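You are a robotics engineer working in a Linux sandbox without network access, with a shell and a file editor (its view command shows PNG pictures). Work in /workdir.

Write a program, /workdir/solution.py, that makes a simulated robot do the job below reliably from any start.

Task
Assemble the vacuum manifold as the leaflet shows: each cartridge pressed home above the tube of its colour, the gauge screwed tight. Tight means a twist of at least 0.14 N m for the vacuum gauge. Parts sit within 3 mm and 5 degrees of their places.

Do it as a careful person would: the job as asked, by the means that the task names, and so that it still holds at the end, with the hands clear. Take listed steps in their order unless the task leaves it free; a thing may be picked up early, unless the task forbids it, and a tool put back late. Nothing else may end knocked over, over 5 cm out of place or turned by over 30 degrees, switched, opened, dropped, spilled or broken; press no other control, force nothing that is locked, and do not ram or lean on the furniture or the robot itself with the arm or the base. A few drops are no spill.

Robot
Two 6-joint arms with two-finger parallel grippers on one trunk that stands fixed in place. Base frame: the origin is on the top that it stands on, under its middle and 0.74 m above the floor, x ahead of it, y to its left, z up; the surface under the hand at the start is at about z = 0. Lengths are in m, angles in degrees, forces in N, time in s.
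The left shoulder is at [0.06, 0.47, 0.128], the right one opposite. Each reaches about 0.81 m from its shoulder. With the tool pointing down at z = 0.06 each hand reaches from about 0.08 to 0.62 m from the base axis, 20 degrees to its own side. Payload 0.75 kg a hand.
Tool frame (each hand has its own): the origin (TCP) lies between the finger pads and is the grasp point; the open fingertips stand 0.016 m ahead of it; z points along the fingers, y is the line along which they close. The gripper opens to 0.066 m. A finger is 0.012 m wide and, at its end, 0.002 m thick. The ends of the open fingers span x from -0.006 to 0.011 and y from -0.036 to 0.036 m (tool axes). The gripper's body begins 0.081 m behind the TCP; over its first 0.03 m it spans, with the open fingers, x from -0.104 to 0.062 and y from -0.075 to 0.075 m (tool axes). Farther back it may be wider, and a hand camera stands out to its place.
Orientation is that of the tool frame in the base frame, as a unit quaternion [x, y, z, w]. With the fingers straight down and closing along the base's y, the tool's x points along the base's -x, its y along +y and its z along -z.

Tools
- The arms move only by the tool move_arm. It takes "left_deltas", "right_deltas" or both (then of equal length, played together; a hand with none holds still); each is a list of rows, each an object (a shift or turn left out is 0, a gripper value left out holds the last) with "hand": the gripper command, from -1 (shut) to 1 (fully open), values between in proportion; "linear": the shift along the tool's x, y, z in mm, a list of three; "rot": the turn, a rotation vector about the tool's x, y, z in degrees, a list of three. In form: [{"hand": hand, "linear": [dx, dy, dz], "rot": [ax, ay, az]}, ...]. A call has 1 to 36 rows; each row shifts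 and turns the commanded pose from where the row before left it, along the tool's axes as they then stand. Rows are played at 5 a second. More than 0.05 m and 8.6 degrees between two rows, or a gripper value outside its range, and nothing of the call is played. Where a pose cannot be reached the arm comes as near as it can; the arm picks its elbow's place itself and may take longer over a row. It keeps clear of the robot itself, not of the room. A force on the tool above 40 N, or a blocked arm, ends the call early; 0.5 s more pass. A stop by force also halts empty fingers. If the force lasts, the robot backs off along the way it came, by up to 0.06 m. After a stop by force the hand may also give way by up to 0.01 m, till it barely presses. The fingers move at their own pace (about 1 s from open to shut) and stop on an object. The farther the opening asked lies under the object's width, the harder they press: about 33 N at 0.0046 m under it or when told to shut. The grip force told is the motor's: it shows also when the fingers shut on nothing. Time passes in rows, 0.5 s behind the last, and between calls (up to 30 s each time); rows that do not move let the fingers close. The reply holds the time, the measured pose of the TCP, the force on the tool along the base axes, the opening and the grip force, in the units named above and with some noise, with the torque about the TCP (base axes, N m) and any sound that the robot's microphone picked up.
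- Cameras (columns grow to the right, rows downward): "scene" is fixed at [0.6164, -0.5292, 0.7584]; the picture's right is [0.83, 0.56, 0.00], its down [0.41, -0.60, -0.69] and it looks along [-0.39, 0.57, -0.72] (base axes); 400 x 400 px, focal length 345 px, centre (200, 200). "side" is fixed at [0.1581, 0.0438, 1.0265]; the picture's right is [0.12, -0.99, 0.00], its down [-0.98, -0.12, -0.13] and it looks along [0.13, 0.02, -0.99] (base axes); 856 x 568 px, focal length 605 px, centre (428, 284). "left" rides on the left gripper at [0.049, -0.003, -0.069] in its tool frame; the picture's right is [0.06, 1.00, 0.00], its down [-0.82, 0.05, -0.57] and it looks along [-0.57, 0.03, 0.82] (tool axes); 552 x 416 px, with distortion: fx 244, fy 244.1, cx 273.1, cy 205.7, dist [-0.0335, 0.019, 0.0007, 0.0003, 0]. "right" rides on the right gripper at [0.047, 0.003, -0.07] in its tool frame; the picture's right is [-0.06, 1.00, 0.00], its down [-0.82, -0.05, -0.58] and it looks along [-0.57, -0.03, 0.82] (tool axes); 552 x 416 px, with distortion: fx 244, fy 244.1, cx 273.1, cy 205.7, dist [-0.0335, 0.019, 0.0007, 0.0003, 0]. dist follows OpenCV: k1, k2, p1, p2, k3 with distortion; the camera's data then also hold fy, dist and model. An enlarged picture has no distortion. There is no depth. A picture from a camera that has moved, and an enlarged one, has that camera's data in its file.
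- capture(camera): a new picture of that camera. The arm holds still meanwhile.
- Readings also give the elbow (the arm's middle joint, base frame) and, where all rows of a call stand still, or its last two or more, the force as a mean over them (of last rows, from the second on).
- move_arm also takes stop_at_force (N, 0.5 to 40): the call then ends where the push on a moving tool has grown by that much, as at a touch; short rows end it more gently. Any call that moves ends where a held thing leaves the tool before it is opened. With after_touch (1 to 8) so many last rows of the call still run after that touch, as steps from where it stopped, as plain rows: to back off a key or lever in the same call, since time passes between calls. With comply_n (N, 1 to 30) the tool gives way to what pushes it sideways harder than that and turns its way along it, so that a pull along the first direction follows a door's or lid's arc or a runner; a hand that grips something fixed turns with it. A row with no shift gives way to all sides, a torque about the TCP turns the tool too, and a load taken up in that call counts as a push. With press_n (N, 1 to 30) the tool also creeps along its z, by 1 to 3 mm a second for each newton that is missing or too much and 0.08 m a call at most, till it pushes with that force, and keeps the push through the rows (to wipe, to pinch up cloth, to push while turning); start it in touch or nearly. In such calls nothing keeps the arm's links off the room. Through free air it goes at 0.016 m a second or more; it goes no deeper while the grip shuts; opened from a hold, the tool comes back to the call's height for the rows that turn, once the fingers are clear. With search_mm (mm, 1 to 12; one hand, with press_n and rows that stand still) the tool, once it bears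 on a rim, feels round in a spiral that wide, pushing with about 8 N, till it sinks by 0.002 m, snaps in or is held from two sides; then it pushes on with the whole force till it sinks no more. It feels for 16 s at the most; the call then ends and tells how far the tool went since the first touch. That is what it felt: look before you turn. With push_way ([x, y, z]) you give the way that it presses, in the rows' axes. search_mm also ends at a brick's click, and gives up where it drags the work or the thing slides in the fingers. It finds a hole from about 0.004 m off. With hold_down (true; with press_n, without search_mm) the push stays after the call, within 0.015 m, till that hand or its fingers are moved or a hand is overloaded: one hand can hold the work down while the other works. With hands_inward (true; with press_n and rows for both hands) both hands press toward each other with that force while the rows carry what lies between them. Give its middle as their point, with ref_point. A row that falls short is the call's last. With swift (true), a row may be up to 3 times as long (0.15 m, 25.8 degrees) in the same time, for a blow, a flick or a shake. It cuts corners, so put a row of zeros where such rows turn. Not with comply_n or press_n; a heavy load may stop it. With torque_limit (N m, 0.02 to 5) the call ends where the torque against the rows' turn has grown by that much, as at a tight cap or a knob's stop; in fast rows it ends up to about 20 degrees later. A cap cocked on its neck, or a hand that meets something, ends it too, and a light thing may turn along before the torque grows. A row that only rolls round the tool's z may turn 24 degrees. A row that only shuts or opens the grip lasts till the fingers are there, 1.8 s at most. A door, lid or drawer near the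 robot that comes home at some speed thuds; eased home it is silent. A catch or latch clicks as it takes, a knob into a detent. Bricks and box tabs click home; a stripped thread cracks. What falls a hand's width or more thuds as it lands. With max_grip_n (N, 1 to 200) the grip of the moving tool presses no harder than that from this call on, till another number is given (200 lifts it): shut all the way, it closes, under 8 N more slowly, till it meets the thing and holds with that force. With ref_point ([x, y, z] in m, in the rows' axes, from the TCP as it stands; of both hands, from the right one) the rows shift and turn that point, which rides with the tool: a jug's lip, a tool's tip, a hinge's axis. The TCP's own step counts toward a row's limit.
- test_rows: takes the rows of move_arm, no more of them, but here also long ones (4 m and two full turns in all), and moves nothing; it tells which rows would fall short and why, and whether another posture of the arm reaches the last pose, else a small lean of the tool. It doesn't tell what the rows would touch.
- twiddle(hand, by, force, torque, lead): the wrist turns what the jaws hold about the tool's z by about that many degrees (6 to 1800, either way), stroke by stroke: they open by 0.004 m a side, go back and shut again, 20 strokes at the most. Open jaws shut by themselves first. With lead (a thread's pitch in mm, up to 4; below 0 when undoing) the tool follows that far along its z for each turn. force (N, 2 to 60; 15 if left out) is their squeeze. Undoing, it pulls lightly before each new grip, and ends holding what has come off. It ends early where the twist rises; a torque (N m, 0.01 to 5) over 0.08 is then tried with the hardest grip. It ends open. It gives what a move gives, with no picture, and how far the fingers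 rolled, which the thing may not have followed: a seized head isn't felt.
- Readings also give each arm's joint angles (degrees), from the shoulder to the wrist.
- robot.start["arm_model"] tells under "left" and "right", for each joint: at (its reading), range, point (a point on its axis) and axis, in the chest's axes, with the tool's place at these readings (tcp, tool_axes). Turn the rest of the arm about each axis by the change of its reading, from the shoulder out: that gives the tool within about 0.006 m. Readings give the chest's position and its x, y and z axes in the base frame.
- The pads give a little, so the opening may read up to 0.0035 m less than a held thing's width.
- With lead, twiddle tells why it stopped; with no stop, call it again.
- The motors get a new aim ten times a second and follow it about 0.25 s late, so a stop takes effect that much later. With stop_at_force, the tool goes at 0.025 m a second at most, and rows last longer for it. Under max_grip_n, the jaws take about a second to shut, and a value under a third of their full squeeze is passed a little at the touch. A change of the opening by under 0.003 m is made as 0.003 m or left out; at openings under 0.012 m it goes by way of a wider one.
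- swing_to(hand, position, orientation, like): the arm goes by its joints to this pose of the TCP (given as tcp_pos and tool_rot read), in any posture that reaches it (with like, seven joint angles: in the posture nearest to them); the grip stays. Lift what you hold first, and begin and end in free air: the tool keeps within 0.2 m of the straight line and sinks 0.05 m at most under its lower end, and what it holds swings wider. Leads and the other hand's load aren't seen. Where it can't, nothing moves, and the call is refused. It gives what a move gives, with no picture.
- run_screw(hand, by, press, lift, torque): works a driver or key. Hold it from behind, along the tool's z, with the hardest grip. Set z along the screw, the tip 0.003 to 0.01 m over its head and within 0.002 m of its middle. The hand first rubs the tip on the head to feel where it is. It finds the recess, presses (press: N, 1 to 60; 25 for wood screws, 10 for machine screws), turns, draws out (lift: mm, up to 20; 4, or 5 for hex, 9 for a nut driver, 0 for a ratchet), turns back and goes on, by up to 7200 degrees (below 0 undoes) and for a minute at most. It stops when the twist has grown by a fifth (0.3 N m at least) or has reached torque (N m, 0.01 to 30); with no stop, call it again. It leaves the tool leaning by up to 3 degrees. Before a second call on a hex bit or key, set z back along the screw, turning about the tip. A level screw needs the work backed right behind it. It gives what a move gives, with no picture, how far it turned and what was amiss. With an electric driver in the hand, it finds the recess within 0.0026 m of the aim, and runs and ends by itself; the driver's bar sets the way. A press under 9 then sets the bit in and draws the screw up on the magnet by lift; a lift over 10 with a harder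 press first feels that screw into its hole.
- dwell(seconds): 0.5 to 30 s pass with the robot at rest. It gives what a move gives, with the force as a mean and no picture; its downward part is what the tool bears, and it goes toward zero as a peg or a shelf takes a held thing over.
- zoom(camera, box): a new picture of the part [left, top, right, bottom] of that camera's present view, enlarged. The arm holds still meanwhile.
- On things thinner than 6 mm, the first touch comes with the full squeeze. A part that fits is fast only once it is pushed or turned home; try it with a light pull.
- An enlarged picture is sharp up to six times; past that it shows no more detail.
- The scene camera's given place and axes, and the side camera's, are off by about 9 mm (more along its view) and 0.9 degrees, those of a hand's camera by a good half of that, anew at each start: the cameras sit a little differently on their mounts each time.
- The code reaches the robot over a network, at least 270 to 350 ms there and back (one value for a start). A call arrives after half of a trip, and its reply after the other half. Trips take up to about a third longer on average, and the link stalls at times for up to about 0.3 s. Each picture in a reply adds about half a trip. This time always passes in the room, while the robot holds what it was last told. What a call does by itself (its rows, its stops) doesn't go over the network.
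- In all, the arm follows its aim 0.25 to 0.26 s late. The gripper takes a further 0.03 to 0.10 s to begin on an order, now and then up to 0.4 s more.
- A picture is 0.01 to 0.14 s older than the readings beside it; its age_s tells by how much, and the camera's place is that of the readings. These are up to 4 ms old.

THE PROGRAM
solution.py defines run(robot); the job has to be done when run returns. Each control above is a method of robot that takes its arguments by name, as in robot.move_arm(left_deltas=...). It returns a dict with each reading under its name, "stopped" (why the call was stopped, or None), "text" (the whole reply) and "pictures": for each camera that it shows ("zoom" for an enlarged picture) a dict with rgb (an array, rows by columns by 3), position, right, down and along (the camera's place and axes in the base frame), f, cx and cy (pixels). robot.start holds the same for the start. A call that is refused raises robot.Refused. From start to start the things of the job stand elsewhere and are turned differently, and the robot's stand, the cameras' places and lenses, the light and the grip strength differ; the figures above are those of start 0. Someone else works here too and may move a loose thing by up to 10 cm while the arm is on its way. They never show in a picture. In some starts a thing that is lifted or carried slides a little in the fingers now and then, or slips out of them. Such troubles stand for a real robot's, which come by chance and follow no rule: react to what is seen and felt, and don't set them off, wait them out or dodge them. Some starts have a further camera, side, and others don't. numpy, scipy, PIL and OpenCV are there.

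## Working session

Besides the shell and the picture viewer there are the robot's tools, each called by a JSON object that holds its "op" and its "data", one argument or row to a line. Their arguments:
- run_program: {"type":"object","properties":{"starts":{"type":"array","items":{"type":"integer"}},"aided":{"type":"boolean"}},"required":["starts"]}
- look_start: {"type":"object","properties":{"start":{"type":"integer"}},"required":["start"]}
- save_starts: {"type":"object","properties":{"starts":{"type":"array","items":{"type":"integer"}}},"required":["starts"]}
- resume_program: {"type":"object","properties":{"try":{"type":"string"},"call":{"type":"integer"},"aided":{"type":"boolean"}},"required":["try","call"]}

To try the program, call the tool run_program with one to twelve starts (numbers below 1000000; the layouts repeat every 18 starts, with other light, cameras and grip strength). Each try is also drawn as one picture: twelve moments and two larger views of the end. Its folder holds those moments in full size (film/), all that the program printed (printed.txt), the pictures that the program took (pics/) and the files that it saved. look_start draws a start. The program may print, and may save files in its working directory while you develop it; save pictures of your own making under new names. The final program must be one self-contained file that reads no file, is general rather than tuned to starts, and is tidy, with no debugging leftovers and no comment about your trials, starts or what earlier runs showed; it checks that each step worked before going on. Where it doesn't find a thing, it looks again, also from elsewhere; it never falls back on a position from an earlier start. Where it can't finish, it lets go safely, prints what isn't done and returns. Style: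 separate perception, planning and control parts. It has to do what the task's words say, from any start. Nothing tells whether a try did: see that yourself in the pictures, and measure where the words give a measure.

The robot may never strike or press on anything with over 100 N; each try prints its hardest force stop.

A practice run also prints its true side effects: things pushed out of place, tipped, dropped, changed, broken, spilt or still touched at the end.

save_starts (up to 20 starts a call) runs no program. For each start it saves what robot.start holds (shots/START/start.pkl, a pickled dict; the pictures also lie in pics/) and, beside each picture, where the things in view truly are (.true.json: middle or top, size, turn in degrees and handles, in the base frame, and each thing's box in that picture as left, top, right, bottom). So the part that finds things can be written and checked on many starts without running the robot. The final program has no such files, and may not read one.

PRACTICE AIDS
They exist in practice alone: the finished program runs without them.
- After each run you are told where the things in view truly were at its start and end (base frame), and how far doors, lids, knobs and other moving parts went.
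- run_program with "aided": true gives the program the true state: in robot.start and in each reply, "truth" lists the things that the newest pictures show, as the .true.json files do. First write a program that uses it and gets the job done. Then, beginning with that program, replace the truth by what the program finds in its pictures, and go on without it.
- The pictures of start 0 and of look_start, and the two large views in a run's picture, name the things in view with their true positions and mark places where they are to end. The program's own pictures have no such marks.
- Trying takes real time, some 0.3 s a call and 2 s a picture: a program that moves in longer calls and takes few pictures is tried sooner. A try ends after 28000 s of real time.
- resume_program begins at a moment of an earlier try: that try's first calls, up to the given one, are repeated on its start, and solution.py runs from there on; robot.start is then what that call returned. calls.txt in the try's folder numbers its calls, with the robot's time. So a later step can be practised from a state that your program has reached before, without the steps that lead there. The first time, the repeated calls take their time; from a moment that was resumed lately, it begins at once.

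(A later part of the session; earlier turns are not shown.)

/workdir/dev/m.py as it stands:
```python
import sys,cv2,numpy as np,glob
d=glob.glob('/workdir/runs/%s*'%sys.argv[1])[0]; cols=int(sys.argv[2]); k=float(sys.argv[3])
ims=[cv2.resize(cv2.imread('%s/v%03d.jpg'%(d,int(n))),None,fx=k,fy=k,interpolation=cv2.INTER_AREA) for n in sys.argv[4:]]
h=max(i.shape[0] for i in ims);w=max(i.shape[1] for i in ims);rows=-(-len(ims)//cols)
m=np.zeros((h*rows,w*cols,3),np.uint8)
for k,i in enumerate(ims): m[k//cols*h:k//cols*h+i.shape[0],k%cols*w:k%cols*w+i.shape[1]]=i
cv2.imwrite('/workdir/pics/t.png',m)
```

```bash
        self.reply, self.heard = None, ""

    def call(self, **arguments):
        """Moves the arm, takes in its readings, and notices a lost load."""
        hand, load = self.hand, self.world.held_by(self.hand)
        try:
            self.reply = reply = self.robot.move_arm(**arguments)
        except self.robot.Refused as refusal:
            raise Trouble(f"a move was refused ({refusal})")
        reading = hand.kinematics.solve(tool_pose(reply, hand.name))
        hand.posture, hand.gap = Posture(hand, reading), reply[hand.name + "_finger_gap"]
        self.heard += str(reply.get("heard", ""))
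        if reply["stopped"]:
            self.lead, self.strain = -self.friction(reading)[0], np.zeros(6)
        if load and hand.gap < load.width - 5 * MM:
            load.lose()
            raise Trouble(f"the {load.name} slipped out of the fingers")
        return reply

'''+s[b:]
open('src/h_control.py','w').write(s)
sub('src/h_control.py',[
("""self.call("move_arm", **{""","""self.call(**{"""),
("""    def follow(self, path, pace=1.0, gap=None, **limits):
        \"\"\"Plays a path of joint angles from where the arm is. Each joint's command leads by its
        friction. False if the move was stopped.\"\"\"""","""    def strain_for(self, force, point):
        \"\"\"The strain with which the hand exerts this force at a point, and no torque about it.\"\"\"
        wrench = np.r_[force, np.cross(point - self.hand.pose()[:3, 3], force)]
        return self.hand.kinematics.jacobian(self.hand.joints()).T @ wrench / self.STIFFNESS

    def follow(self, path, pace=1.0, gap=None, strain=None, **limits):
        \"\"\"Plays a path of joint angles from where the arm is. A move into contact names the strain
        to end with; any other move lets the strain go. False if the move was stopped.\"\"\""""),
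("""        commands = [kinematics.forward(here + self.friction(here)[0] + self.lead)]
        for before, q in zip(readings, readings[1:]):
""","""        strains = np.linspace(self.strain, np.zeros(6) if strain is None else strain, len(readings))
        commands = [kinematics.forward(here + self.friction(here)[0] + self.lead + self.strain)]
        for before, q, self.strain in zip(readings, readings[1:], strains[1:]):
"""),
("commands.append(kinematics.forward(q + middle + self.lead))","commands.append(kinematics.forward(q + middle + self.lead + self.strain))"),
("""        return self.rows(rows, **limits)

    def timed""","""        completed = self.rows(rows, **limits)
        if completed and strain is not None:
            self.strain = strain + readings[-1] - self.hand.posture.reading
        return completed

    def timed"""),
("""    def slide(self, T, pace=0.4, **limits):""","""    def slide(self, T, pace=0.4, **options):"""),
("return self.follow(path, pace, **limits)","return self.follow(path, pace, **options)"),
("""    def grip(self, gap, **limits):
        self.rows([{"hand": grip_value(gap)}], **limits)

""","""    def rise(self, height):
        \"\"\"Lifts the hand straight up by this much, or as far as the arm can.\"\"\"
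        for share in (1, 0.75, 0.5, 0.25):
            T = shifted(self.hand.pose(), EZ * height * share)
            if posture_for(self.hand, T)[0] is not None and straight(self.hand, self.hand.pose(), T) is not None:
                self.slide(T)
                return

    def grip(self, gap, **limits):
        self.rows([{"hand": grip_value(gap)}], **limits)


class Body:
    \"\"\"Both arms, of which one at a time travels through free air.\"\"\"

    def __init__(self, robot, world):
        self.world, self.arms = world, {hand: Arm(robot, world, hand) for hand in world.hands}
        self.keep_out = []

    def park(self, hand):
        if np.abs(hand.joints() - parked(hand)).max() > 5 * DEG:
            self.move(hand, parked(hand))

    def travel(self, hand, goal, gap=None):
        \"\"\"Takes one arm to a posture, with the other arm out of the way.\"\"\"
        self.park(self.world.other(hand))
        self.move(hand, goal, gap)

    def obstacles(self, hand):
        load = self.world.held_by(self.world.other(hand))
        return joined([self.world.solids(), *self.keep_out, *([load.solids()] if load else ())])

    def move(self, hand, goal, gap=None):
        load = self.world.held_by(hand)
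        room = Room(self.world, hand, self.obstacles(hand), load and load.shape.placed(load.placement.local()),
                    beside=[self.world.other(hand).joints()])
        path = None if goal is None else room.route(hand.joints(), goal, max(hand.gap, gap or 0))
        if path is None:
            raise Trouble(f"there is no free way for the {hand.name} arm")
        hand.wobbles = ()
        if not self.arms[hand].follow(path, gap=gap):
            raise Trouble(f"the {hand.name} arm was stopped on its way")

"""),
])
sub('src/d_world.py',[
("        self.parent = self.placement = self.width = None\n","        self.parent = self.placement = self.width = self.last_pose = None\n"),
("""    def loosen(self""","""    def lose(self):
        self.last_pose, self.parent, self.placement = self.pose(), None, None

    def loosen(self"""),
])
EOF
rm src/i_job.py
cat > src/i_scout.py <<'EOF'


# =============================================================================
# Looking around: the first survey, closer views, and the search for what is lost
# =============================================================================

# Joint angles from which a hand camera overlooks its half of the table, well above all things.
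OVERLOOKS = np.array([[25, -19, 87, 32, 75, 108], [-2, -35, 110, 48, 92, 76], [67, -13, 74, -14, 96, 28],
                      [46, -28, 88, -32, 108, -101], [109, -23, 91, -38, 93, -161]]) * DEG
MORE_OVERLOOKS = np.array([[75, -14, 82, -32, 86, -130], [37, -28, 88, 32, 107, 103],
                           [62, -25, 96, 13, 69, 120]]) * DEG
UNSURVEYED = box((60, 900), 650, (0, 110), ANY) + box((430, 900), 450, (0, 265), ANY)


class Scout:
    def __init__(self, eyes, body):
        self.eyes, self.body, self.world = eyes, body, eyes.world
        self.rng = np.random.default_rng(0)

    def look(self, hand, things, close_on=None):
        """Takes a picture from where the hand is and fits these things to it."""
        shot = self.eyes.shoot(hand, close_on)
        for thing in things:
            self.eyes.track(shot, thing)
        return shot

    def free_hands(self):
        return [hand for hand in self.world.hands if not self.world.held_by(hand)]

    def go_to_view(self, solids, hidden_by, distances, slant, earlier):
        """Takes a free hand to a new viewpoint on some solids, and gives that hand."""
        views = [(*viewpoint(Room(self.world, hand, self.body.obstacles(hand)), solids, hidden_by, distances,
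                             slant, earlier, self.rng), hand) for hand in self.free_hands()]
        _, posture, hand = min(views, key=lambda view: view[0])
        self.body.travel(hand, posture, FULL_GAP)
        earlier.append(apply(hand.pose(), hand.mount.T[:3, 3]))
        return hand

    def overlook(self, postures):
        for hand in self.free_hands():
            for posture in postures:
                self.body.travel(hand, posture, FULL_GAP)
                yield self.eyes.shoot(hand)

    def survey(self, large, small):
        """Finds the things that lie about, the large ones first. Gives the pictures."""
        shots, self.body.keep_out = [], [UNSURVEYED]
        for postures in (OVERLOOKS, MORE_OVERLOOKS):
            shots += self.overlook(postures)
            for wanted in (large, large + small):
                for shot in shots:
                    for thing in wanted:
                        self.eyes.track(shot, thing)
                    for thing in wanted:
                        if not thing.known():
                            self.eyes.discover(shot, thing)
            if all(thing.known() for thing in large + small):
                break
        self.body.keep_out = []
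        return shots

    def verify(self, thing):
        """Looks at a thing from new viewpoints until it is seen. If it isn't, it is lost."""
        earlier = []
        for slant in (20, 35, 35):
            hand = self.go_to_view(thing.solids(), self.world.solids(thing), (0.16, 0.3), slant * DEG, earlier)
            if thing in self.look(hand, thing.family(), close_on=thing.solids()).seen:
                return
        thing.lose()

    def search_views(self, thing):
        """Pictures from around the place where a thing was last, then of the whole table."""
        if thing.last_pose is not None:
            around, earlier = box(90, 90, (0, 10), ANY).placed(flat_pose(*thing.last_pose[:2, 3], 0)), []
            for slant in (15, 25, 25):
                yield self.eyes.shoot(self.go_to_view(around, self.world.solids(), (0.26, 0.4), slant * DEG, earlier))
        yield from self.overlook(np.vstack([OVERLOOKS, MORE_OVERLOOKS]))

    def find(self, thing, sites):
        """Searches the table, and these sites, for a lost thing."""
        for hand in self.world.hands:
            if hand.pose()[2, 3] < 0.15:
                self.body.arms[hand].rise(0.16 - hand.pose()[2, 3])
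        height = np.ptp(thing.shape.corners()[:, 2]) / MM
        self.body.keep_out = [box((60, 900), 650, (0, min(height, 110)), ANY)]
        try:
            for shot in self.search_views(thing):
                for other in self.world.things:
                    if other.parent is None:
                        self.eyes.track(shot, other)
                if self.eyes.discover(shot, thing) or any(self.is_at(shot, thing, site) for site in sites):
                    return
        finally:
            self.body.keep_out = []
        raise Trouble(f"the {thing.name} cannot be found")

    def is_at(self, shot, thing, site):
        if site.parent.known():
            thing.put(site.parent, site.local, spread_of((2, 2, 4), 3))
            if self.eyes.track(shot, thing):
                return True
            thing.parent = thing.placement = None
        return False
EOF
cat > src/j_handling.py <<'EOF'


# =============================================================================
# Handling: taking a thing, putting it in its place, and screwing it in
# =============================================================================

IN_HAND, SLID_IN_HAND = spread_of((2, 0.4, 2), (0.8, 3, 0.8)), spread_of((7, 0.4, 7), (0.8, 12, 0.8))
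TOUCH = 18


class Handling:
    """One hand at work on one thing."""

    def __init__(self, scout, hand, thing):
        self.scout, self.world, self.body = scout, scout.world, scout.body
        self.hand, self.arm, self.thing = hand, scout.body.arms[hand], thing

    def look(self, close=True):
        return self.scout.look(self.hand, self.thing.family(), self.thing.solids() if close else None)

    def reach(self, access, look_must_show):
        """Brings the open fingers round the thing, aiming anew on the way."""
        thing, arm = self.thing, self.arm
        self.body.travel(self.hand, self.hand.kinematics.solve(access.tool(thing.pose(), STANDOFF)), access.opening)
        root = thing.family()[0]
        if not self.look(close=False).seen and not self.look().seen and look_must_show:
            root.lose()
            raise Trouble(f"the {root.name} is not where it was")
        free = arm.slide(access.tool(thing.pose(), 22 * MM), stop_at_force=TOUCH)
        if free:
            self.look()
            arm.settle(access.tool(thing.pose(), 18 * MM), tolerance=1.2 * MM, tries=2)
            free = arm.slide(access.tool(thing.pose()), stop_at_force=TOUCH)
        if not free and apart(self.hand.pose(), access.tool(thing.pose()))[0] > 3 * MM:
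            self.give_up(access, f"the fingers met something on their way to the {thing.name}")
        arm.settle(access.tool(thing.pose()), tolerance=1.2 * MM, tries=2)

    def close(self, access, force=200):
        self.arm.grip(0, max_grip_n=force)
        if not -4 * MM < self.hand.gap - access.grasp.width < 2 * MM:
            self.give_up(access, f"the fingers did not close on the {self.thing.name}")

    def leave(self, access):
        if self.arm.strain.any():
            self.arm.slide(self.hand.pose())
        self.arm.grip(access.opening)
        self.arm.slide(shifted(self.hand.pose(), access.way * STANDOFF))

    def give_up(self, access, reason):
        self.leave(access)
        self.thing.loosen(spread_of(4, 3))
        self.scout.verify(self.thing)
        raise Trouble(reason)

    def take(self, access, look_must_show):
        """Grips the thing and lifts it clear. The pads square it up along the line on which they close."""
        thing, hand = self.thing, self.hand
        self.reach(access, look_must_show)
        self.close(access)
        lift = HOVER + lift_from(thing, Site(thing.parent, thing.placement.local()))
        planned = inverse(turn(EZ * access.spin) @ access.grasp.T)
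        off = twist_of(inverse(hand.pose()) @ thing.pose() @ inverse(planned)) * [1, 0, 1, 0, 1, 0]
        thing.put(hand, step(off) @ planned, IN_HAND, pivot=PAD)
        thing.width = access.grasp.width
        self.arm.slide(shifted(hand.pose(), EZ * lift))
        self.check_hold()

    def check_hold(self):
        """Sees how the thing sits in the fingers now."""
        shot = self.scout.look(self.hand, [], self.thing.solids())
        for spread in (IN_HAND, SLID_IN_HAND):
            self.thing.loosen(spread)
            if self.scout.eyes.track(shot, self.thing):
                return
        self.thing.loosen(IN_HAND)


class Placing(Handling):
    """Puts a held thing on a site. Where the hand's own camera cannot tell well enough how the two
    are lined up, the other hand watches from the side."""

    def __init__(self, scout, thing, site):
        super().__init__(scout, thing.parent, thing)
        self.site, self.stop = site, Stop(self.world, thing, site, taking=False)
        self.family = site.parent.family() if site.parent else []
        self.access = self.plan()
        self.watcher, self.viewpoints = None, []

    def plan(self):
        return self.stop.access(self.hand, Grasp(inverse(self.thing.placement.local()), self.thing.width))

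    def tool(self, height):
        seat = self.site.pose() @ turn(EZ * self.access.spin)
        return shifted(seat @ inverse(self.thing.placement.local()), EZ * height)

    def height(self):
        return (self.thing.pose()[2, 3] - self.site.pose()[2, 3]) - self.access.height

    def run(self):
        self.hover()
        if self.site.parent:
            self.insert()
        else:
            self.arm.slide(self.tool(-1.5 * MM), strain=0, stop_at_force=TOUCH)
        self.release()

    def hover(self):
        """Carries the thing to above its site, and makes sure that the site is still there."""
        self.body.travel(self.hand, self.hand.kinematics.solve(self.tool(self.stop.lift + 6 * MM)))
        before = self.thing.placement.local()
        self.check_hold()
        slid, turned = apart(before, self.thing.placement.local())
        if slid > 3 * MM or turned > 4 * DEG:
            self.access = self.plan()
            if self.access is None:
                raise Trouble(f"the {self.thing.name} has shifted in the fingers")
            self.body.move(self.hand, self.hand.kinematics.solve(self.tool(self.stop.lift + 6 * MM)))
        seen = self.scout.look(self.hand, self.family).seen
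        while self.family and not seen.intersection(self.family):
            if len(self.viewpoints) == 2:
                self.family[0].lose()
                raise Trouble(f"the {self.family[0].name} is not where it was")
            seen = self.watch()

    def scene(self):
        """The thing where it is, and where it will enter."""
        return self.thing.solids() + self.thing.shape.placed(shifted(self.site.pose(), EZ * (self.site.depth - 0.015)))

    def watch(self):
        """Takes the other hand to a new view from the side. Gives the things that it sees."""
        watcher, kinematics = self.world.other(self.hand), self.hand.kinematics
        postures = [kinematics.solve(T) for T in (self.tool(0), shifted(self.tool(0), self.access.way * STANDOFF))]
        room = Room(self.world, watcher, self.body.obstacles(watcher),
                    beside=[self.hand.joints()] + [q for q in postures if q is not None])
        own = apply(self.hand.pose(), self.hand.mount.T[:3, 3])
        hidden_by = self.world.solids(*self.family[:1])
        _, posture = viewpoint(room, self.scene(), hidden_by, (0.2, 0.4), 55 * DEG, [own, *self.viewpoints],
                               self.scout.rng)
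        self.body.move(watcher, posture, FULL_GAP)
        self.watcher = watcher
        self.viewpoints.append(apply(watcher.pose(), watcher.mount.T[:3, 3]))
        return self.scout.look(watcher, [*self.family, self.thing]).seen

    def observe(self):
        """Looks closely with each camera at hand. True if the thing itself was seen."""
        cameras = [self.hand, self.watcher] if self.watcher else [self.hand]
        things = list(dict.fromkeys([*self.family, self.thing]))
        return any([self.thing in self.scout.look(camera, things, self.scene()).seen for camera in cameras])

    def doubt(self):
        """How uncertain it is where the thing's foot is over its site, at the worst end."""
        covariance = self.world.expect(self.site.parent.chain(), self.thing.chain())[1]
        swing = 0 if self.thing.is_round else covariance[5, 5] * self.thing.shape.halves.max() ** 2
        return np.sqrt(eigvalsh(covariance[:2, :2])[-1] + swing)

    def insert(self):
        site, arm = self.site, self.arm
        for attempt in range(6):
            arm.settle(self.tool(max(self.height() + self.access.height, site.depth + 6 * MM)), 1.5 * MM, tries=1)
            arm.slide(self.tool(site.depth + 6 * MM), stop_at_force=TOUCH)
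            self.observe()
            if (self.doubt() > 0.45 * MM or site.snaps or attempt) and len(self.viewpoints) <= attempt // 2:
                self.watch()
                self.observe()
            arm.settle(self.tool(site.depth + 4 * MM), tolerance=0.9 * MM, tries=2)
            arm.heard = ""
            arm.slide(self.tool(self.access.height), pace=0.25, strain=0, stop_at_force=TOUCH)
            self.thing.loosen(IN_HAND)
            self.observe()
            if self.height() < min(site.depth / 2, 12 * MM):
                return self.press() if site.snaps else None
            arm.slide(shifted(self.hand.pose(), EZ * (site.depth + 5 * MM - self.height() - self.access.height)))
            self.check_hold()
        raise Trouble(f"the {self.thing.name} does not go in")

    def press(self):
        """Pushes straight down along the thing, ever harder, until it snaps home."""
        for force in (6, 10, 14, 18, 22, 26):
            if "snap" in self.arm.heard:
                break
            self.arm.slide(self.tool(0), strain=self.arm.strain_for(-EZ * force, self.site.pose()[:3, 3]))
            self.thing.loosen(IN_HAND)
            self.observe()

    def release(self):
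        """Lets go, backs away and sees where the thing has come to rest."""
        thing, site = self.thing, self.site
        if self.arm.strain.any():
            self.arm.slide(self.tool(self.height() + self.access.height) if site.snaps else self.hand.pose())
        spread = spread_of((2, 2, 3), 2.5) if site.parent else spread_of((4, 4, 0.5), (2, 2, 8))
        thing.put(site.parent, site.local @ turn(EZ * self.access.spin), spread)
        self.leave(self.access)
        if not self.observe():
            self.scout.verify(thing)


class Screwing(Handling):
    """Screws an upright thing in, stroke by stroke, until the twist says that it is tight."""

    PITCH, LAST_BIT = 1.35 * MM, 18 * DEG

    def __init__(self, scout, thing, stroke):
        super().__init__(scout, stroke.access.hand, thing)
        self.stroke, self.access = stroke, stroke.access

    def run(self):
        self.reach(self.access, look_must_show=False)
        turned, tight, snug = 0.0, False, False
        while not tight and turned < 5 * 2 * np.pi:
            self.close(self.access, 200 if snug else 20)
            start = self.hand.pose()
            if snug:
                tight, snug = self.tighten(), False
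            else:
                snug = not self.turn(self.stroke.angle, 1.0, torque_limit=0.1)
            angle = abs(rotation_vector(self.hand.pose()[:3, :3] @ start[:3, :3].T)[2])
            turned += max(angle, 20 * DEG)
            self.arm.grip(self.access.opening, max_grip_n=200)
            sunk = shifted(self.thing.placement.local(), -EZ * self.PITCH * angle / (2 * np.pi))
            self.thing.put(self.thing.parent, sunk, spread_of((0.5, 0.5, 1), 1))
            if not tight:
                self.turn(-angle, 1.0)
                self.look()
                self.arm.settle(self.access.tool(self.thing.pose()), tolerance=1.2 * MM, tries=2)
        self.leave(self.access)
        self.thing.family()[0].loosen(spread_of((4, 4, 0.3), (0.15, 0.15, 3)))
        self.look(close=False)
        self.look()
        return tight

    def turn(self, angle, pace, **limits):
        path = self.stroke.path(angle, sink=max(angle, 0) * self.PITCH / (2 * np.pi))
        if path is None:
            self.give_up(self.access, "the stroke is out of reach")
        return self.arm.follow(path, pace, **limits)

    def tighten(self):
        """Turns on slowly. True if the twist rose to well above what counts as tight."""
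        stopped = not self.turn(self.LAST_BIT, 0.08, torque_limit=0.3)
        return stopped or self.arm.reply[self.hand.name + "_ft_torque"][2] > 0.22
EOF
cat > src/k_job.py <<'EOF'


# =============================================================================
# The job, in the leaflet's order: rack, tubes, lid, gauge, cartridges
# =============================================================================

COLOUR_NAMES = {RED: "red", YELLOW: "yellow", BLUE: "blue"}


def lying(radius, middle, slope=0.0):
    """A round thing on its side: its axis rises by the slope and is `radius` high at `middle` (mm)."""
    return pose((0, 0, radius * MM), rotation(EY * (90 - slope) * DEG)) @ pose((0, 0, -middle * MM))


def at(x, y, z):
    return pose(np.array([x, y, z]) * MM)


class Job:
    ATTEMPTS = 8

    def __init__(self, robot):
        self.tank, self.stand = Thing("tank", TANK), Thing("stand", STAND)
        self.rack, self.lid = Thing("rack", RACK, grasps=RACK_GRASPS), Thing("lid", LID, grasps=LID_GRASPS)
        self.leaflet = Thing("leaflet", LEAFLET, exactness=0.1)
        self.gauge = Thing("gauge", GAUGE, [lying(21, 28)], GAUGE_GRASPS, is_round=True)
        self.tubes = {colour: Thing(name + " tube", tube_shape(colour), [lying(8, 50)], TUBE_GRASPS, is_round=True)
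                      for colour, name in COLOUR_NAMES.items()}
        self.cartridges = {colour: Thing(name + " cartridge", cartridge_shape(colour), [lying(9, 36, 2.6)],
                                         CARTRIDGE_GRASPS, is_round=True) for colour, name in COLOUR_NAMES.items()}
        self.sites = {
            self.rack: Site(self.tank, at(0, 0, 14.3), depth=92 * MM, fall=6 * MM),
            **{self.tubes[c]: Site(self.rack, at(x, 0, 5), depth=42.5 * MM, fall=24 * MM) for c, x in PLACES.items()},
            self.lid: Site(self.tank, at(0, 0, 100), depth=6 * MM),
            self.gauge: Site(self.lid, at(SOCKET_X, 0, 26), depth=6 * MM),
            **{self.cartridges[c]: Site(self.lid, at(x, 0, 21.5), depth=9 * MM, snaps=True) for c, x in PLACES.items()}}
        self.screwed_in = Site(self.lid, at(SOCKET_X, 0, 22))
        self.stand_sites, self.done = {}, []
        self.world = World([Hand(name, robot.start) for name in ("left", "right")], [
            self.lid, self.stand, self.rack, self.tank, *self.cartridges.values(), self.gauge, *self.tubes.values(),
            self.leaflet])
        self.body = Body(robot, self.world)
        self.scout = Scout(Eyes(robot, self.world), self.body)

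    def survey(self):
        shots = self.scout.survey([self.lid, self.stand, self.rack, self.tank],
                                  [self.leaflet, *self.cartridges.values()])
        for thing in (self.stand, self.tank, self.rack, self.lid):
            self.locate(thing)
        self.read_stand(shots)

    def read_stand(self, shots):
        """Puts the gauge and the tubes on the stand, the tubes in the order that the pictures support best."""
        slots = [Site(self.stand, at(x, y, 4), depth=28 * MM, fall=10 * MM) for x, y in STAND_SLOTS]
        bands = [tube_shape(RED)[1:2].placed(slot.pose()) for slot in slots]
        seen = [[self.scout.eyes.hues(shot, band, self.world.solids()) for shot in shots] for band in bands]
        order = max(itertools.permutations(PLACES),
                    key=lambda order: sum(hues[colour] for colour, row in zip(order, seen) for hues in row))
        self.stand_sites = {self.tubes[colour]: slot for colour, slot in zip(order, slots)}
        self.stand_sites[self.gauge] = Site(self.stand, at(75, 0, 21), depth=11 * MM)
        for thing, site in self.stand_sites.items():
            thing.put(self.stand, site.local, spread_of(1.2, 1.5))

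    def locate(self, thing):
        """Searches for whatever is lost of a thing and of what it rests on."""
        for member in thing.family():
            if member.placement is None:
                sites = [sites[member] for sites in (self.stand_sites, self.sites) if member in sites]
                self.scout.find(member, sites)

    def relays(self, thing):
        if thing in self.stand_sites and self.stand.known():
            yield self.stand_sites[thing]
        yield from free_sites(self.world, thing, self.scout.rng)

    def put_aside(self, thing):
        for site in itertools.islice(self.relays(thing), 300):
            placing = Placing(self.scout, thing, site)
            if placing.access and placing.access.cost < 2:
                return placing.run()
        raise Trouble(f"there is no place to put the {thing.name} down")

    def bring(self, thing):
        """Works on a thing until it is seen to sit in its place."""
        site, troubles = self.sites[thing], []
        while len(troubles) < self.ATTEMPTS:
            try:
                self.locate(site.parent)
                self.locate(thing)
                if site.holds(thing):
                    return
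                self.transfer(thing, site, troubles)
                if not site.holds(thing):
                    troubles.append(f"the {thing.name} does not sit in its place")
            except Trouble as trouble:
                troubles.append(str(trouble))
        raise Trouble(troubles[-1])

    def transfer(self, thing, site, troubles):
        if not isinstance(thing.parent, Hand):
            plan = plan_transfer(self.world, thing, site, self.relays(thing))
            if plan is None:
                self.scout.verify(thing)
                raise Trouble(f"no hand can bring the {thing.name} to its place")
            _, access, site = plan
            Handling(self.scout, access.hand, thing).take(access, look_must_show=len(troubles) % 3 < 2)
        placing = Placing(self.scout, thing, site)
        placing.run() if placing.access else self.put_aside(thing)

    def screw_in_gauge(self):
        reason = "the gauge does not get tight"
        for _ in range(3):
            try:
                self.locate(self.gauge)
                if self.gauge.parent is not self.lid:
                    self.bring(self.gauge)
                stroke = plan_stroke(self.world, self.gauge)
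                if stroke and Screwing(self.scout, self.gauge, stroke).run() and self.screwed_in.holds(self.gauge):
                    return
            except Trouble as trouble:
                reason = str(trouble)
        raise Trouble(reason)

    def assemble(self):
        self.survey()
        for thing in self.sites:
            self.bring(thing)
            if thing is self.gauge:
                self.screw_in_gauge()
            self.done.append(thing)

    def withdraw(self):
        """Puts down whatever is held and takes both hands away."""
        for hand in self.world.hands:
            with contextlib.suppress(Trouble):
                if self.world.held_by(hand):
                    self.put_aside(self.world.held_by(hand))
        for hand in self.world.hands * 2:
            with contextlib.suppress(Trouble):
                self.body.park(hand)


def run(robot):
    job = Job(robot)
    try:
        job.assemble()
        print("The manifold is assembled.")
    except Trouble as trouble:
        left = ", ".join(thing.name for thing in job.sites if thing not in job.done)
        print(f"Stopped because {trouble}. Not done: {left}.")
    finally:
        job.withdraw()
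EOF
sed -i 's/^import functools/import contextlib\nimport functools/' src/a_geometry.py
cat > dev/harness.py <<'EOF'
import pickle, time, traceback, io, zlib, base64
np.set_printoptions(precision=1,suppress=True,linewidth=190)
class Recorder:
    def __init__(self, robot):
        self._r=robot; self.start=robot.start; self.Refused=robot.Refused; self.log=[]; self.notes=[]; self.last=robot.start; self.truth={}
    def __getattr__(self, name):
        def f(**kw):
            r=getattr(self._r,name)(**kw); self.last=r if 'time_s' in r else self.last
            c=dict(r); c['pictures']={k:dict(p,rgb=cv2.imencode('.png',p['rgb'])[1]) for k,p in (r.get('pictures') or {}).items()}
            self.log.append((name,kw,c)); self.truth.update({t['name']:t for t in r.get('truth') or []})
            if r.get('stopped'): say('   STOPPED:',str(r['stopped'])[:110])
            if r.get('heard'): say('   HEARD',r['heard'])
            return r
        return f
    def save(self):
        pickle.dump(dict(start=self.start,log=self.log,notes=self.notes),open('log.pkl','wb'))
        open('notes.txt','w').write('\n'.join(SAID)+'\n')
SAID=[]; REC=[]; QUIET=[True]
def say(*a):
    SAID.append('%3d '%(len(REC[0].log) if REC else 0)+' '.join(str(x) for x in a))
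def mmdeg(T):
    t=twist_of(T); return '%s %s'%(t[:3]/MM,t[3:]/DEG)
def wrapm(cls,name,after=None,before=None):
    orig=getattr(cls,name)
    def f(self,*a,**k):
        b=before(self,*a,**k) if before else None
        r=orig(self,*a,**k)
        if after: after(self,r,b,*a,**k)
        return r
    setattr(cls,name,f)
def _trouble(self,*a): Exception.__init__(self,*a); say('TROUBLE',*a)
Trouble.__init__=_trouble
wrapm(Arm,'follow',before=lambda s,*a,**k:s.hand.posture.reading,
      after=lambda s,ok,q0,path,*a,**k:s.robot.notes.append(('move',s.hand.name,q0,s.hand.reading_for(path[-1]),s.hand.posture.reading,s.lead.copy(),ok,s.strain.copy(),len(s.robot.log))))
def _slid(s,ok,b,T,*a,**k):
    n=s.hand.name; say('  slide %.0f: off'%(b/MM),(s.hand.pose()[:3,3]-T[:3,3])/MM,'%.1f°'%(apart(s.hand.pose(),T)[1]/DEG),'F',np.array(s.reply[n+'_contact_force']))
wrapm(Arm,'slide',before=lambda s,T,*a,**k:apart(s.hand.pose(),T)[0],after=_slid)
wrapm(Arm,'grip',after=lambda s,r,b,gap,**k:say('  grip %.0f -> %.1f'%(gap/MM,s.hand.gap/MM),s.reply[s.hand.name+'_grip_force']))
wrapm(Screwing,'turn',before=lambda s,*a,**k:s.hand.pose(),after=lambda s,r,b,angle,*a,**k:say('  turn %.0f: %.0f'%(angle/DEG,apart(b,s.hand.pose())[1]/DEG),'tq',s.arm.reply[s.hand.name+'_ft_torque'],tru('gauge'),tru('tank')))
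_fit=fit_shape; LASTFIT=[None]
def fit_shape(*a,**k):
    LASTFIT[0]=_fit(*a,**k); return LASTFIT[0]
def _tracked(s,ok,b,shot,thing):
    if QUIET[0] or b is None: return
    T=s.world.expect(shot.camera,thing.chain())[0]; f=LASTFIT[0]; R=shot.pose()[:3,:3]
    if ok: say('  %s see'%shot.hand.name[0],thing.name,'q%.2f n%d'%(f.quality,f.count),'moved',R@(apply(T,thing.middle)-apply(b,thing.middle))/MM,R@b[:3,:3]@twist_of(inverse(b)@T)[3:]/DEG)
    elif f: say('  %s MISS'%shot.hand.name[0],thing.name,'q%.2f n%d'%(f.quality,f.count))
def _pretrack(s,shot,thing):
    LASTFIT[0]=None
    return s.world.expect(shot.camera,thing.chain())[0] if thing.known() and thing not in shot.seen else None
wrapm(Eyes,'track',before=_pretrack,after=_tracked)
wrapm(Eyes,'discover',after=lambda s,ok,b,shot,thing:QUIET[0] or say('  discover',thing.name,ok,mmdeg(thing.pose()) if ok else ''))
PENDING=[]
def overlay():
    while PENDING:
        eyes,shot,n,poses,balls=PENDING.pop()
        im=cv2.resize(shot.view.rgb,None,fx=2,fy=2,interpolation=cv2.INTER_CUBIC); k=2
        m=cv2.resize(shot.view.clear,None,fx=2,fy=2,interpolation=cv2.INTER_NEAREST); im[cv2.Canny(m*255,50,100)>0]=(255,128,0)
        for th in eyes.world.things if not QUIET[0] else ():
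            if th.known():
                T,_=eyes.world.expect(shot.camera,th.chain())
                o=eyes.outliner(shot.view,th,th.pose())(T)
                if len(o):
                    P=apply(T,o.points); px=shot.view.project(P)[P[:,2]>0]
                    for p in px[shot.view.shows(px)]: cv2.circle(im,tuple((((p+.5)*k-.5)*16).astype(int).tolist()),18,(0,255,255) if th in shot.seen else (255,0,255),-1,cv2.LINE_AA,4)
        cv2.putText(im,'%d %s'%(n,shot.hand.name[0]),(5,30),0,1,(255,255,0),2); cv2.imwrite('v%03d.jpg'%n,im[:,:,::-1],[1,85])
        eyes.robot.notes.append(('shot',n,shot.hand.name,shot.pose(),{th.name:th.pose() for th in eyes.world.things if th.known()},[t.name for t in shot.seen],shot.hand.table_rgb,shot.hand.gap,shot.hand.mount.local(),np.zeros((0,4)),np.packbits(shot.view.clear)))
wrapm(Eyes,'shoot',before=lambda *a,**k:overlay(),after=lambda s,shot,b,*a,**k:PENDING.append((s,shot,len(s.robot.log),0,0)))
wrapm(Arm,'call',before=lambda *a,**k:overlay())
def tru(name):
    for n,t in REC[0].truth.items():
        if all(w in n for w in name.split()): return '%s z%s yaw%s tilt%s'%(t['centre'],t['foot_top_z'],t['yaw'],t['tilt'])
    return ''
def now(): return 't=%.0f'%REC[0].last.get('time_s',0)
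def lean(a): return 'lean %.0f'%(np.arcsin(np.clip(a.grasp.T[2,0],-1,1))/DEG if a.grasp.T[2,2]<=0 else np.sign(a.grasp.T[2,0])*180-np.arcsin(a.grasp.T[2,0])/DEG)
wrapm(Handling,'take',before=lambda s,a,**k:say('TAKE',s.hand.name,s.thing.name,now(),lean(a),'open %.0f cost %.1f'%(a.opening/MM,a.cost)))
wrapm(Placing,'run',before=lambda s:say('PUT',s.thing.name,'on',s.site.parent and s.site.parent.name,now(),'h %.0f open %.0f cost %.1f'%(s.access.height/MM,s.access.opening/MM,s.access.cost)),
      after=lambda s,r,b:say('PLACED',s.thing.name,off(s) if s.thing.known() else 'LOST',tru(s.thing.name)))
def off(s):
    T=inverse(s.site.pose())@s.thing.pose(); R=s.site.pose()[:3,:3]
    return '%s tilt %s'%(R@T[:3,3]/MM,(R@T[:3,2])[:2]/DEG)
wrapm(Placing,'observe',after=lambda s,r,b:s.site.parent and say('  foot',off(s),'doubt %.2f'%(s.doubt()/MM),tru(s.thing.name)))
wrapm(Placing,'watch',before=lambda s:say('  WATCH'))
wrapm(Screwing,'run',before=lambda s:say('SCREW',s.hand.name,now(),lean(s.access),'stroke %.0f'%(s.stroke.angle/DEG)),after=lambda s,r,b:say('SCREWED',r,mmdeg(s.thing.placement.local()),tru('gauge'),tru('tank')))
wrapm(Scout,'find',before=lambda s,t,*a:say('FIND',t.name,now()))
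wrapm(Scout,'verify',before=lambda s,t,*a:say('VERIFY',t.name,now()))
def save_state(job,name):
    overlay()
    for h in job.world.hands: h.lens.rgb=h.lens.soft=h.lens.tones=h.lens.clear=None
    class P(pickle.Pickler):
        def persistent_id(self,o): return 'ROBOT' if o is REC[0] else o.__name__ if isinstance(o,type) and globals().get(o.__name__) is o else None
    for a in job.body.arms.values(): a.reply=None
    with open('state_%s.pkl'%name,'wb') as f: P(f).dump(job)
    say('STATE',name)
def load_state(text,robot):
    class U(pickle.Unpickler):
        def persistent_load(self,n): return robot if n=='ROBOT' else globals()[n]
    job=U(io.BytesIO(zlib.decompress(base64.b85decode(text)))).load(); QUIET[0]=False
    fresh=Job.__new__(Job); robot.start,keep=START0[0] if START0 else robot.start,robot.start
    return job
START0=[]
wrapm(Job,'survey',after=lambda s,*a,**k:(overlay(),QUIET.__setitem__(0,False),save_state(s,'survey')))
wrapm(Job,'bring',after=lambda s,r,b,th:save_state(s,th.name.replace(' ','_')))
wrapm(Job,'screw_in_gauge',after=lambda s,r,b:save_state(s,'tight'))
_run=run
def run(robot):
    rec=Recorder(robot); REC.append(rec)
    try:
        if 'experiment' in globals(): experiment(load_state(STATE,rec))
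        elif 'STATE' in globals():
            job=load_state(STATE,rec); job.survey=lambda:None
            globals()['Job']=lambda robot:job; skip=[t for t in job.done]
            _bring=job.bring; job.bring=lambda t:None if t in skip else _bring(t)
            if job.gauge in skip: job.screw_in_gauge=lambda:None
            _run(rec)
        else: _run(rec)
    except Exception: say(traceback.format_exc()); print(traceback.format_exc()[-400:])
    overlay(); say('END',now()); rec.save()
EOF
python3 - <<'EOF'
p='/workdir/dev/harness.py'; s=open(p).read()
s=s.replace("""    fresh=Job.__new__(Job); robot.start,keep=START0[0] if START0 else robot.start,robot.start
""","").replace("START0=[]\n","")
s=s.replace("""            job=load_state(STATE,rec); job.survey=lambda:None
            globals()['Job']=lambda robot:job; skip=[t for t in job.done]
            _bring=job.bring; job.bring=lambda t:None if t in skip else _bring(t)
            if job.gauge in skip: job.screw_in_gauge=lambda:None
            _run(rec)
""","""            job=load_state(STATE,rec)
            try:
                for th in list(job.sites)[len(job.done):]:
                    if th is not job.gauge or not job.screwed_in.holds(th):
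                        job.bring(th)
                        if th is job.gauge: job.screw_in_gauge()
                    job.done.append(th)
            except Trouble as t: print(t)
            job.withdraw()
""")
open(p,'w').write(s)
p='/workdir/dev/shots.py'; s=open(p).read()
s=s.replace("            if len(e)>9: v.cover_spheres(placed_spheres(inverse(cam),e[9]))","            if len(e)>10: v.clear=np.unpackbits(e[10])[:v.clear.size].reshape(v.clear.shape)")
open(p,'w').write(s)
EOF
python3 dev/build.py harness && python3 -c "import solution" && python3 -m pyflakes solution.py 2>/dev/null | head
```

```text
(no output)
```

{"op": "run_program", "data": {
  "starts": [4],
  "aided": true
}}

```text
start 4: the program ran to its end; ended at 185 s after 71 calls; force stops 0; side effects: none; picture: runs/020_start4/film.png
truly, at the start (base frame, m): manifold tank middle [0.22, -0.005, 0.053], turned -5.0 degrees; collection rack middle [0.268, 0.396, 0.042], turned 36.0 degrees; manifold lid middle [0.112, 0.268, 0.016], turned 93.0 degrees; red collection tube middle [0.265, -0.225, 0.042], turned -90.0 degrees; yellow collection tube middle [0.265, -0.275, 0.042], turned -90.0 degrees; blue collection tube middle [0.265, -0.175, 0.042], turned -90.0 degrees; vacuum gauge middle [0.295, -0.33, 0.04], turned -90.0 degrees; red cartridge middle [0.102, -0.263, 0.009], turned 122.0 degrees; yellow cartridge middle [0.36, 0.116, 0.009], turned -30.0 degrees; blue cartridge middle [0.442, -0.121, 0.009], turned -65.0 degrees; cartridge stand middle [0.295, -0.255, 0.016], turned -90.0 degrees; leaflet middle [0.615, -0.055, 0.133], turned -85.0 degrees
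truly, at the end (base frame, m): manifold tank middle [0.22, -0.005, 0.053], turned -5.0 degrees; collection rack middle [0.354, 0.162, 0.022], turned 15.0 degrees; manifold lid middle [0.112, 0.268, 0.016], turned 93.0 degrees; red collection tube middle [0.265, -0.225, 0.042], turned -90.0 degrees; yellow collection tube middle [0.265, -0.275, 0.042], turned -90.0 degrees; blue collection tube middle [0.265, -0.175, 0.042], turned -90.0 degrees; vacuum gauge middle [0.295, -0.33, 0.04], turned -90.0 degrees; red cartridge middle [0.102, -0.263, 0.009], turned 122.0 degrees; yellow cartridge middle [0.357, 0.115, 0.009], turned -26.0 degrees; blue cartridge middle [0.442, -0.121, 0.009], turned -65.0 degrees; leaflet middle [0.615, -0.055, 0.133], turned -85.0 degrees; cartridge stand middle [0.295, -0.255, 0.016], turned -90.0 degrees; glassware stand middle [0.165, -0.88, 0.017], turned -90.0 degrees
Stopped because there is no free way for the left arm. Not done: rack, red tube, yellow tube, blue tube, lid, gauge, red cartridge, yellow cartridge, blue cartridge.
```

```bash
cd /workdir && cut -c1-200 runs/020_start4/notes.txt | head -70
```

```text
 23 STATE survey
 23 TAKE left rack t=61 lean 0 open 52 cost 0.0
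 27   l see rack q0.78 n254 moved [-0.  -0.7 -2.1] [ 0.1 -0.1 -0.1]
 28   slide 43: off [-1.   0.2 -0.5] 0.5° F [0.6 0.6 4. ]
 29   l MISS rack q0.05 n237
 30   slide 4: off [0.1 0.4 0.1] 0.3° F [0.  0.3 3.8]
 31   slide 18: off [-0.8  0.4 -0. ] 0.3° F [-0.5 -0.1  4.6]
 32   grip 0 -> 0.0 25.1
 33   grip 52 -> 51.7 0.1
 34   slide 60: off [ 0.7 -0.6 -1.6] 0.3° F [ 1.6  0.7 -4.6]
 34 VERIFY rack t=99
 36   l MISS rack q0.04 n244
 38   l MISS rack q0.02 n239
 40   l MISS rack q0.02 n235
 40 TROUBLE the fingers did not close on the rack
 40 FIND rack t=110
 41   slide 59: off [ 0.  -0.8 -0.1] 0.5° F [ 0.7 -1.8 -5.2]
 43   discover rack True [268.3 312.5  -0.2] [ 0.   0.  32.9]
 43 TAKE left rack t=116 lean 0 open 52 cost 0.0
 45   l see rack q0.78 n258 moved [-0.  -0.1 -1.7] [ 0.2  0.1 -0.2]
 46   slide 40: off [0.3 0.  1.6] 0.5° F [1.1 0.2 4. ]
 47   l see rack q0.68 n236 moved [-0.1 -0.1 -0.2] [ 0.2  0.1 -0. ]
 48   slide 6: off [-0.5 -0.3 -1.1] 0.1° F [0.2 1.9 4.1]
 49   slide 1: off [-0.7  0.6 -0.2] 0.4° F [ 1.  -0.8 -3.2]
 50   slide 18: off [-0.5  0.1  0.3] 0.3° F [1.2 0.2 3.1]
 51   grip 0 -> 29.3 33.0
 52   slide 32: off [-0.1 -0.2 -2.2] 0.3° F [ 2.  -1.3 -6.8]
 53   l see rack q0.65 n140 moved [-0.5  0.1  0.3] [ 0.2  0.9 -0.2]
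 53 PUT rack on tank t=134 h 0 open 44 cost 0.0
 54    STOPPED: stopped in row 7 (left hand): the held thing left the tool; the commanded pose is now the measured one
 54 TROUBLE the rack slipped out of the fingers
 54 FIND rack t=138
 56   l see lid q0.93 n42 moved [-0.5 -2.1  1. ] [-0.3  0.   0.1]
 56   l see stand q0.93 n101 moved [-0.4 -0.3  0.8] [-0.1 -0.1 -0.1]
 56   l see tank q0.77 n97 moved [ 0.  -0.4 -0.1] [ 0.   0.1 -0. ]
 56   l see yellow cartridge q0.51 n66 moved [-0.3 -1.  -1.5] [-0.1  0.2 -0. ]
 56   l see leaflet q0.80 n46 moved [0.1 0.1 0.5] [ 0.  -0.1 -0. ]
 56   discover rack False 
 56   l MISS rack q0.20 n128
 58   l see lid q0.82 n40 moved [-0.1 -0.4  0. ] [-0.   0.1  0. ]
 58   l see stand q0.91 n84 moved [-1.  -0.3  2.5] [-0.3 -0.  -0.1]
 58   l see tank q0.74 n98 moved [-0.3 -0.3  0.1] [0.1 0.  0. ]
 58   l MISS red cartridge q0.48 n59
 58   l see yellow cartridge q0.58 n66 moved [-1.2  0.4  0.3] [ 0.  -0.1  0.6]
 58   l see blue cartridge q0.72 n52 moved [ 0.1 -0.1 -0.3] [ 0.   0.1 -0.2]
 58   l see leaflet q0.73 n26 moved [ 0.3 -0.  -0. ] [ 0.  0. -0.]
 58   discover rack False 
 58   l MISS rack q0.23 n86
 61   r see tank q0.66 n92 moved [0.1 0.9 1.1] [ 0.2 -0.1 -0.1]
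 61   r MISS yellow cartridge q0.44 n73
 61   r see leaflet q0.86 n98 moved [0.1 0.  0.2] [ 0. -0.  0.]
 61   discover rack False 
 61   r MISS rack q0.45 n44
 64   l see stand q0.94 n49 moved [ 0.8  0.6 -0.5] [ 0.  -0.1 -0. ]
 64   l see tank q0.77 n97 moved [0.3 0.6 0.1] [-0.  -0.1 -0.1]
 64   l see yellow cartridge q0.62 n72 moved [-0.5 -0.6 -0.6] [-0.   0.   0.2]
 64   l see blue cartridge q0.80 n47 moved [0.1 0.2 0.1] [-0. -0.  0.]
 64   l see leaflet q0.75 n174 moved [0.1 0.2 0.4] [0. 0. 0.]
 64   discover rack True [507.6  60.9   0. ] [-0.   0.  94.6]
 64 TAKE left rack t=167 lean 10 open 52 cost 0.1
 67   l MISS rack q0.20 n115
 68   l MISS rack q0.16 n148
 69    STOPPED: stopped in row 3 (left hand): the force on the tool changed by as much as was asked; the commanded pose now li
 69   slide 41: off [-4.2 -2.5 29.5] 0.4° F [-6.   5.9 -5.5]
 70   grip 52 -> 52.1 0.1
 71   slide 60: off [-0.4  0.3 10.3] 1.0° F [-8.2  8.8 -2.9]
 71 VERIFY rack t=185
 71 TROUBLE there is no free way for the left arm
 71 TAKE left rack t=185 lean 10 open 52 cost 0.1
 71 TROUBLE there is no free way for the left arm
```

View /workdir/runs/020_start4/film.png

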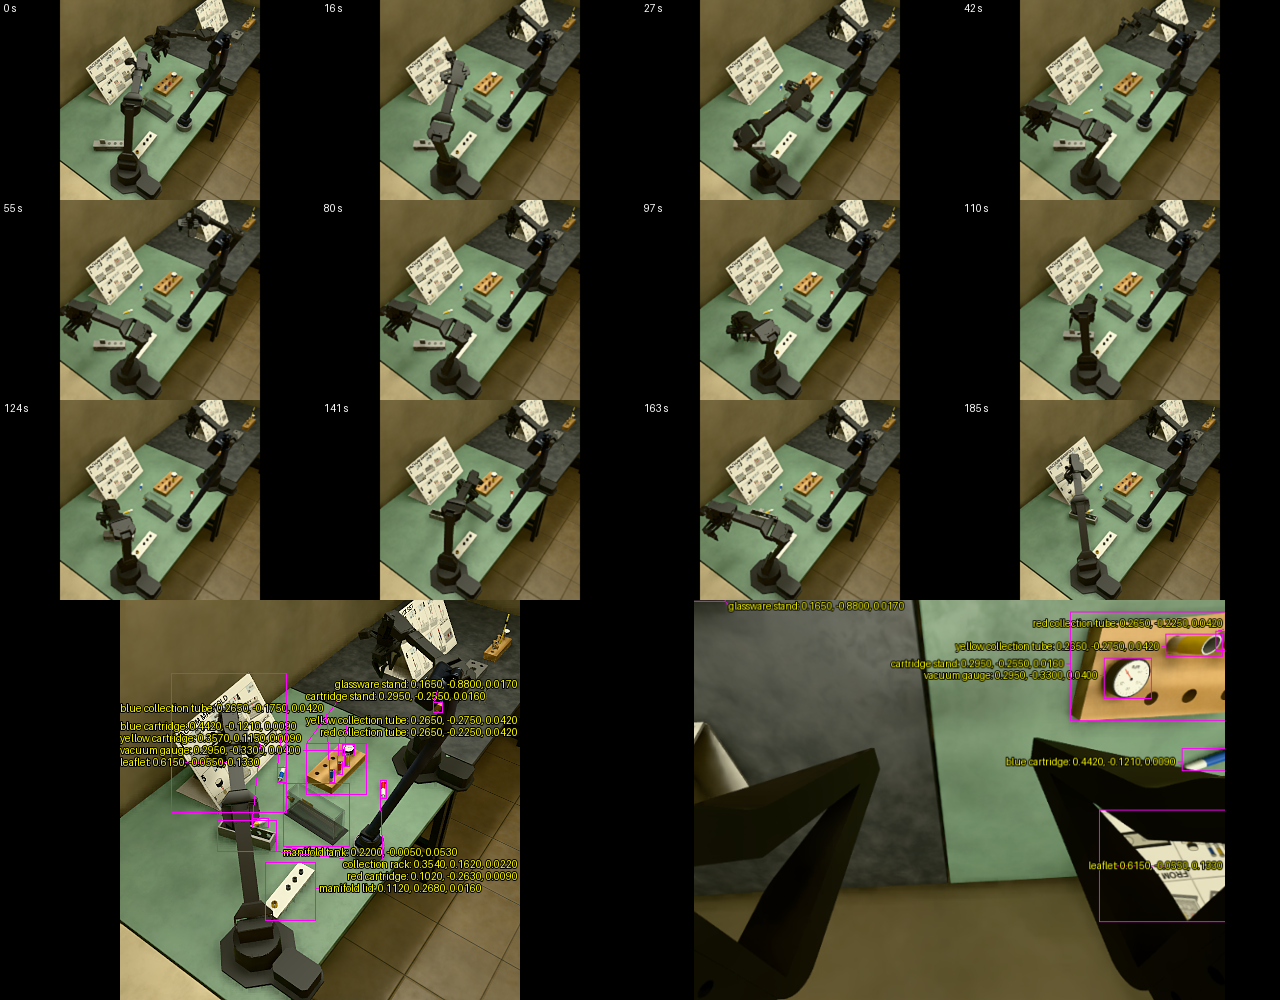

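```bash
cd /workdir && python3 - <<'EOF'
import pickle
d=pickle.load(open('runs/020_start4/log.pkl','rb'))
for i in (51,53):
    r=d['log'][i][2]; print(r['time_s'],r['left_tcp_pos'],r['left_finger_gap'],r.get('heard'),len(d['log'][i][1]['left_deltas']))
print([t for t in d['log'][55][2]['truth'] if 'rack' in t['name']])
EOF
python3 dev/m.py 020 2 0.75 56 58
```

```text
134.5 [0.2997, 0.3267, 0.1136] 0.0293 None 6
137.9 [0.3173, 0.1509, 0.2373] 0.0 None 14
[{'name': 'collection rack', 'centre': [0.354, 0.162, 0.022], 'size': [0.185, 0.043, 0.083], 'yaw': 15.0, 'tilt': 90, 'foot_top_z': [0.0, 0.043]}]
```

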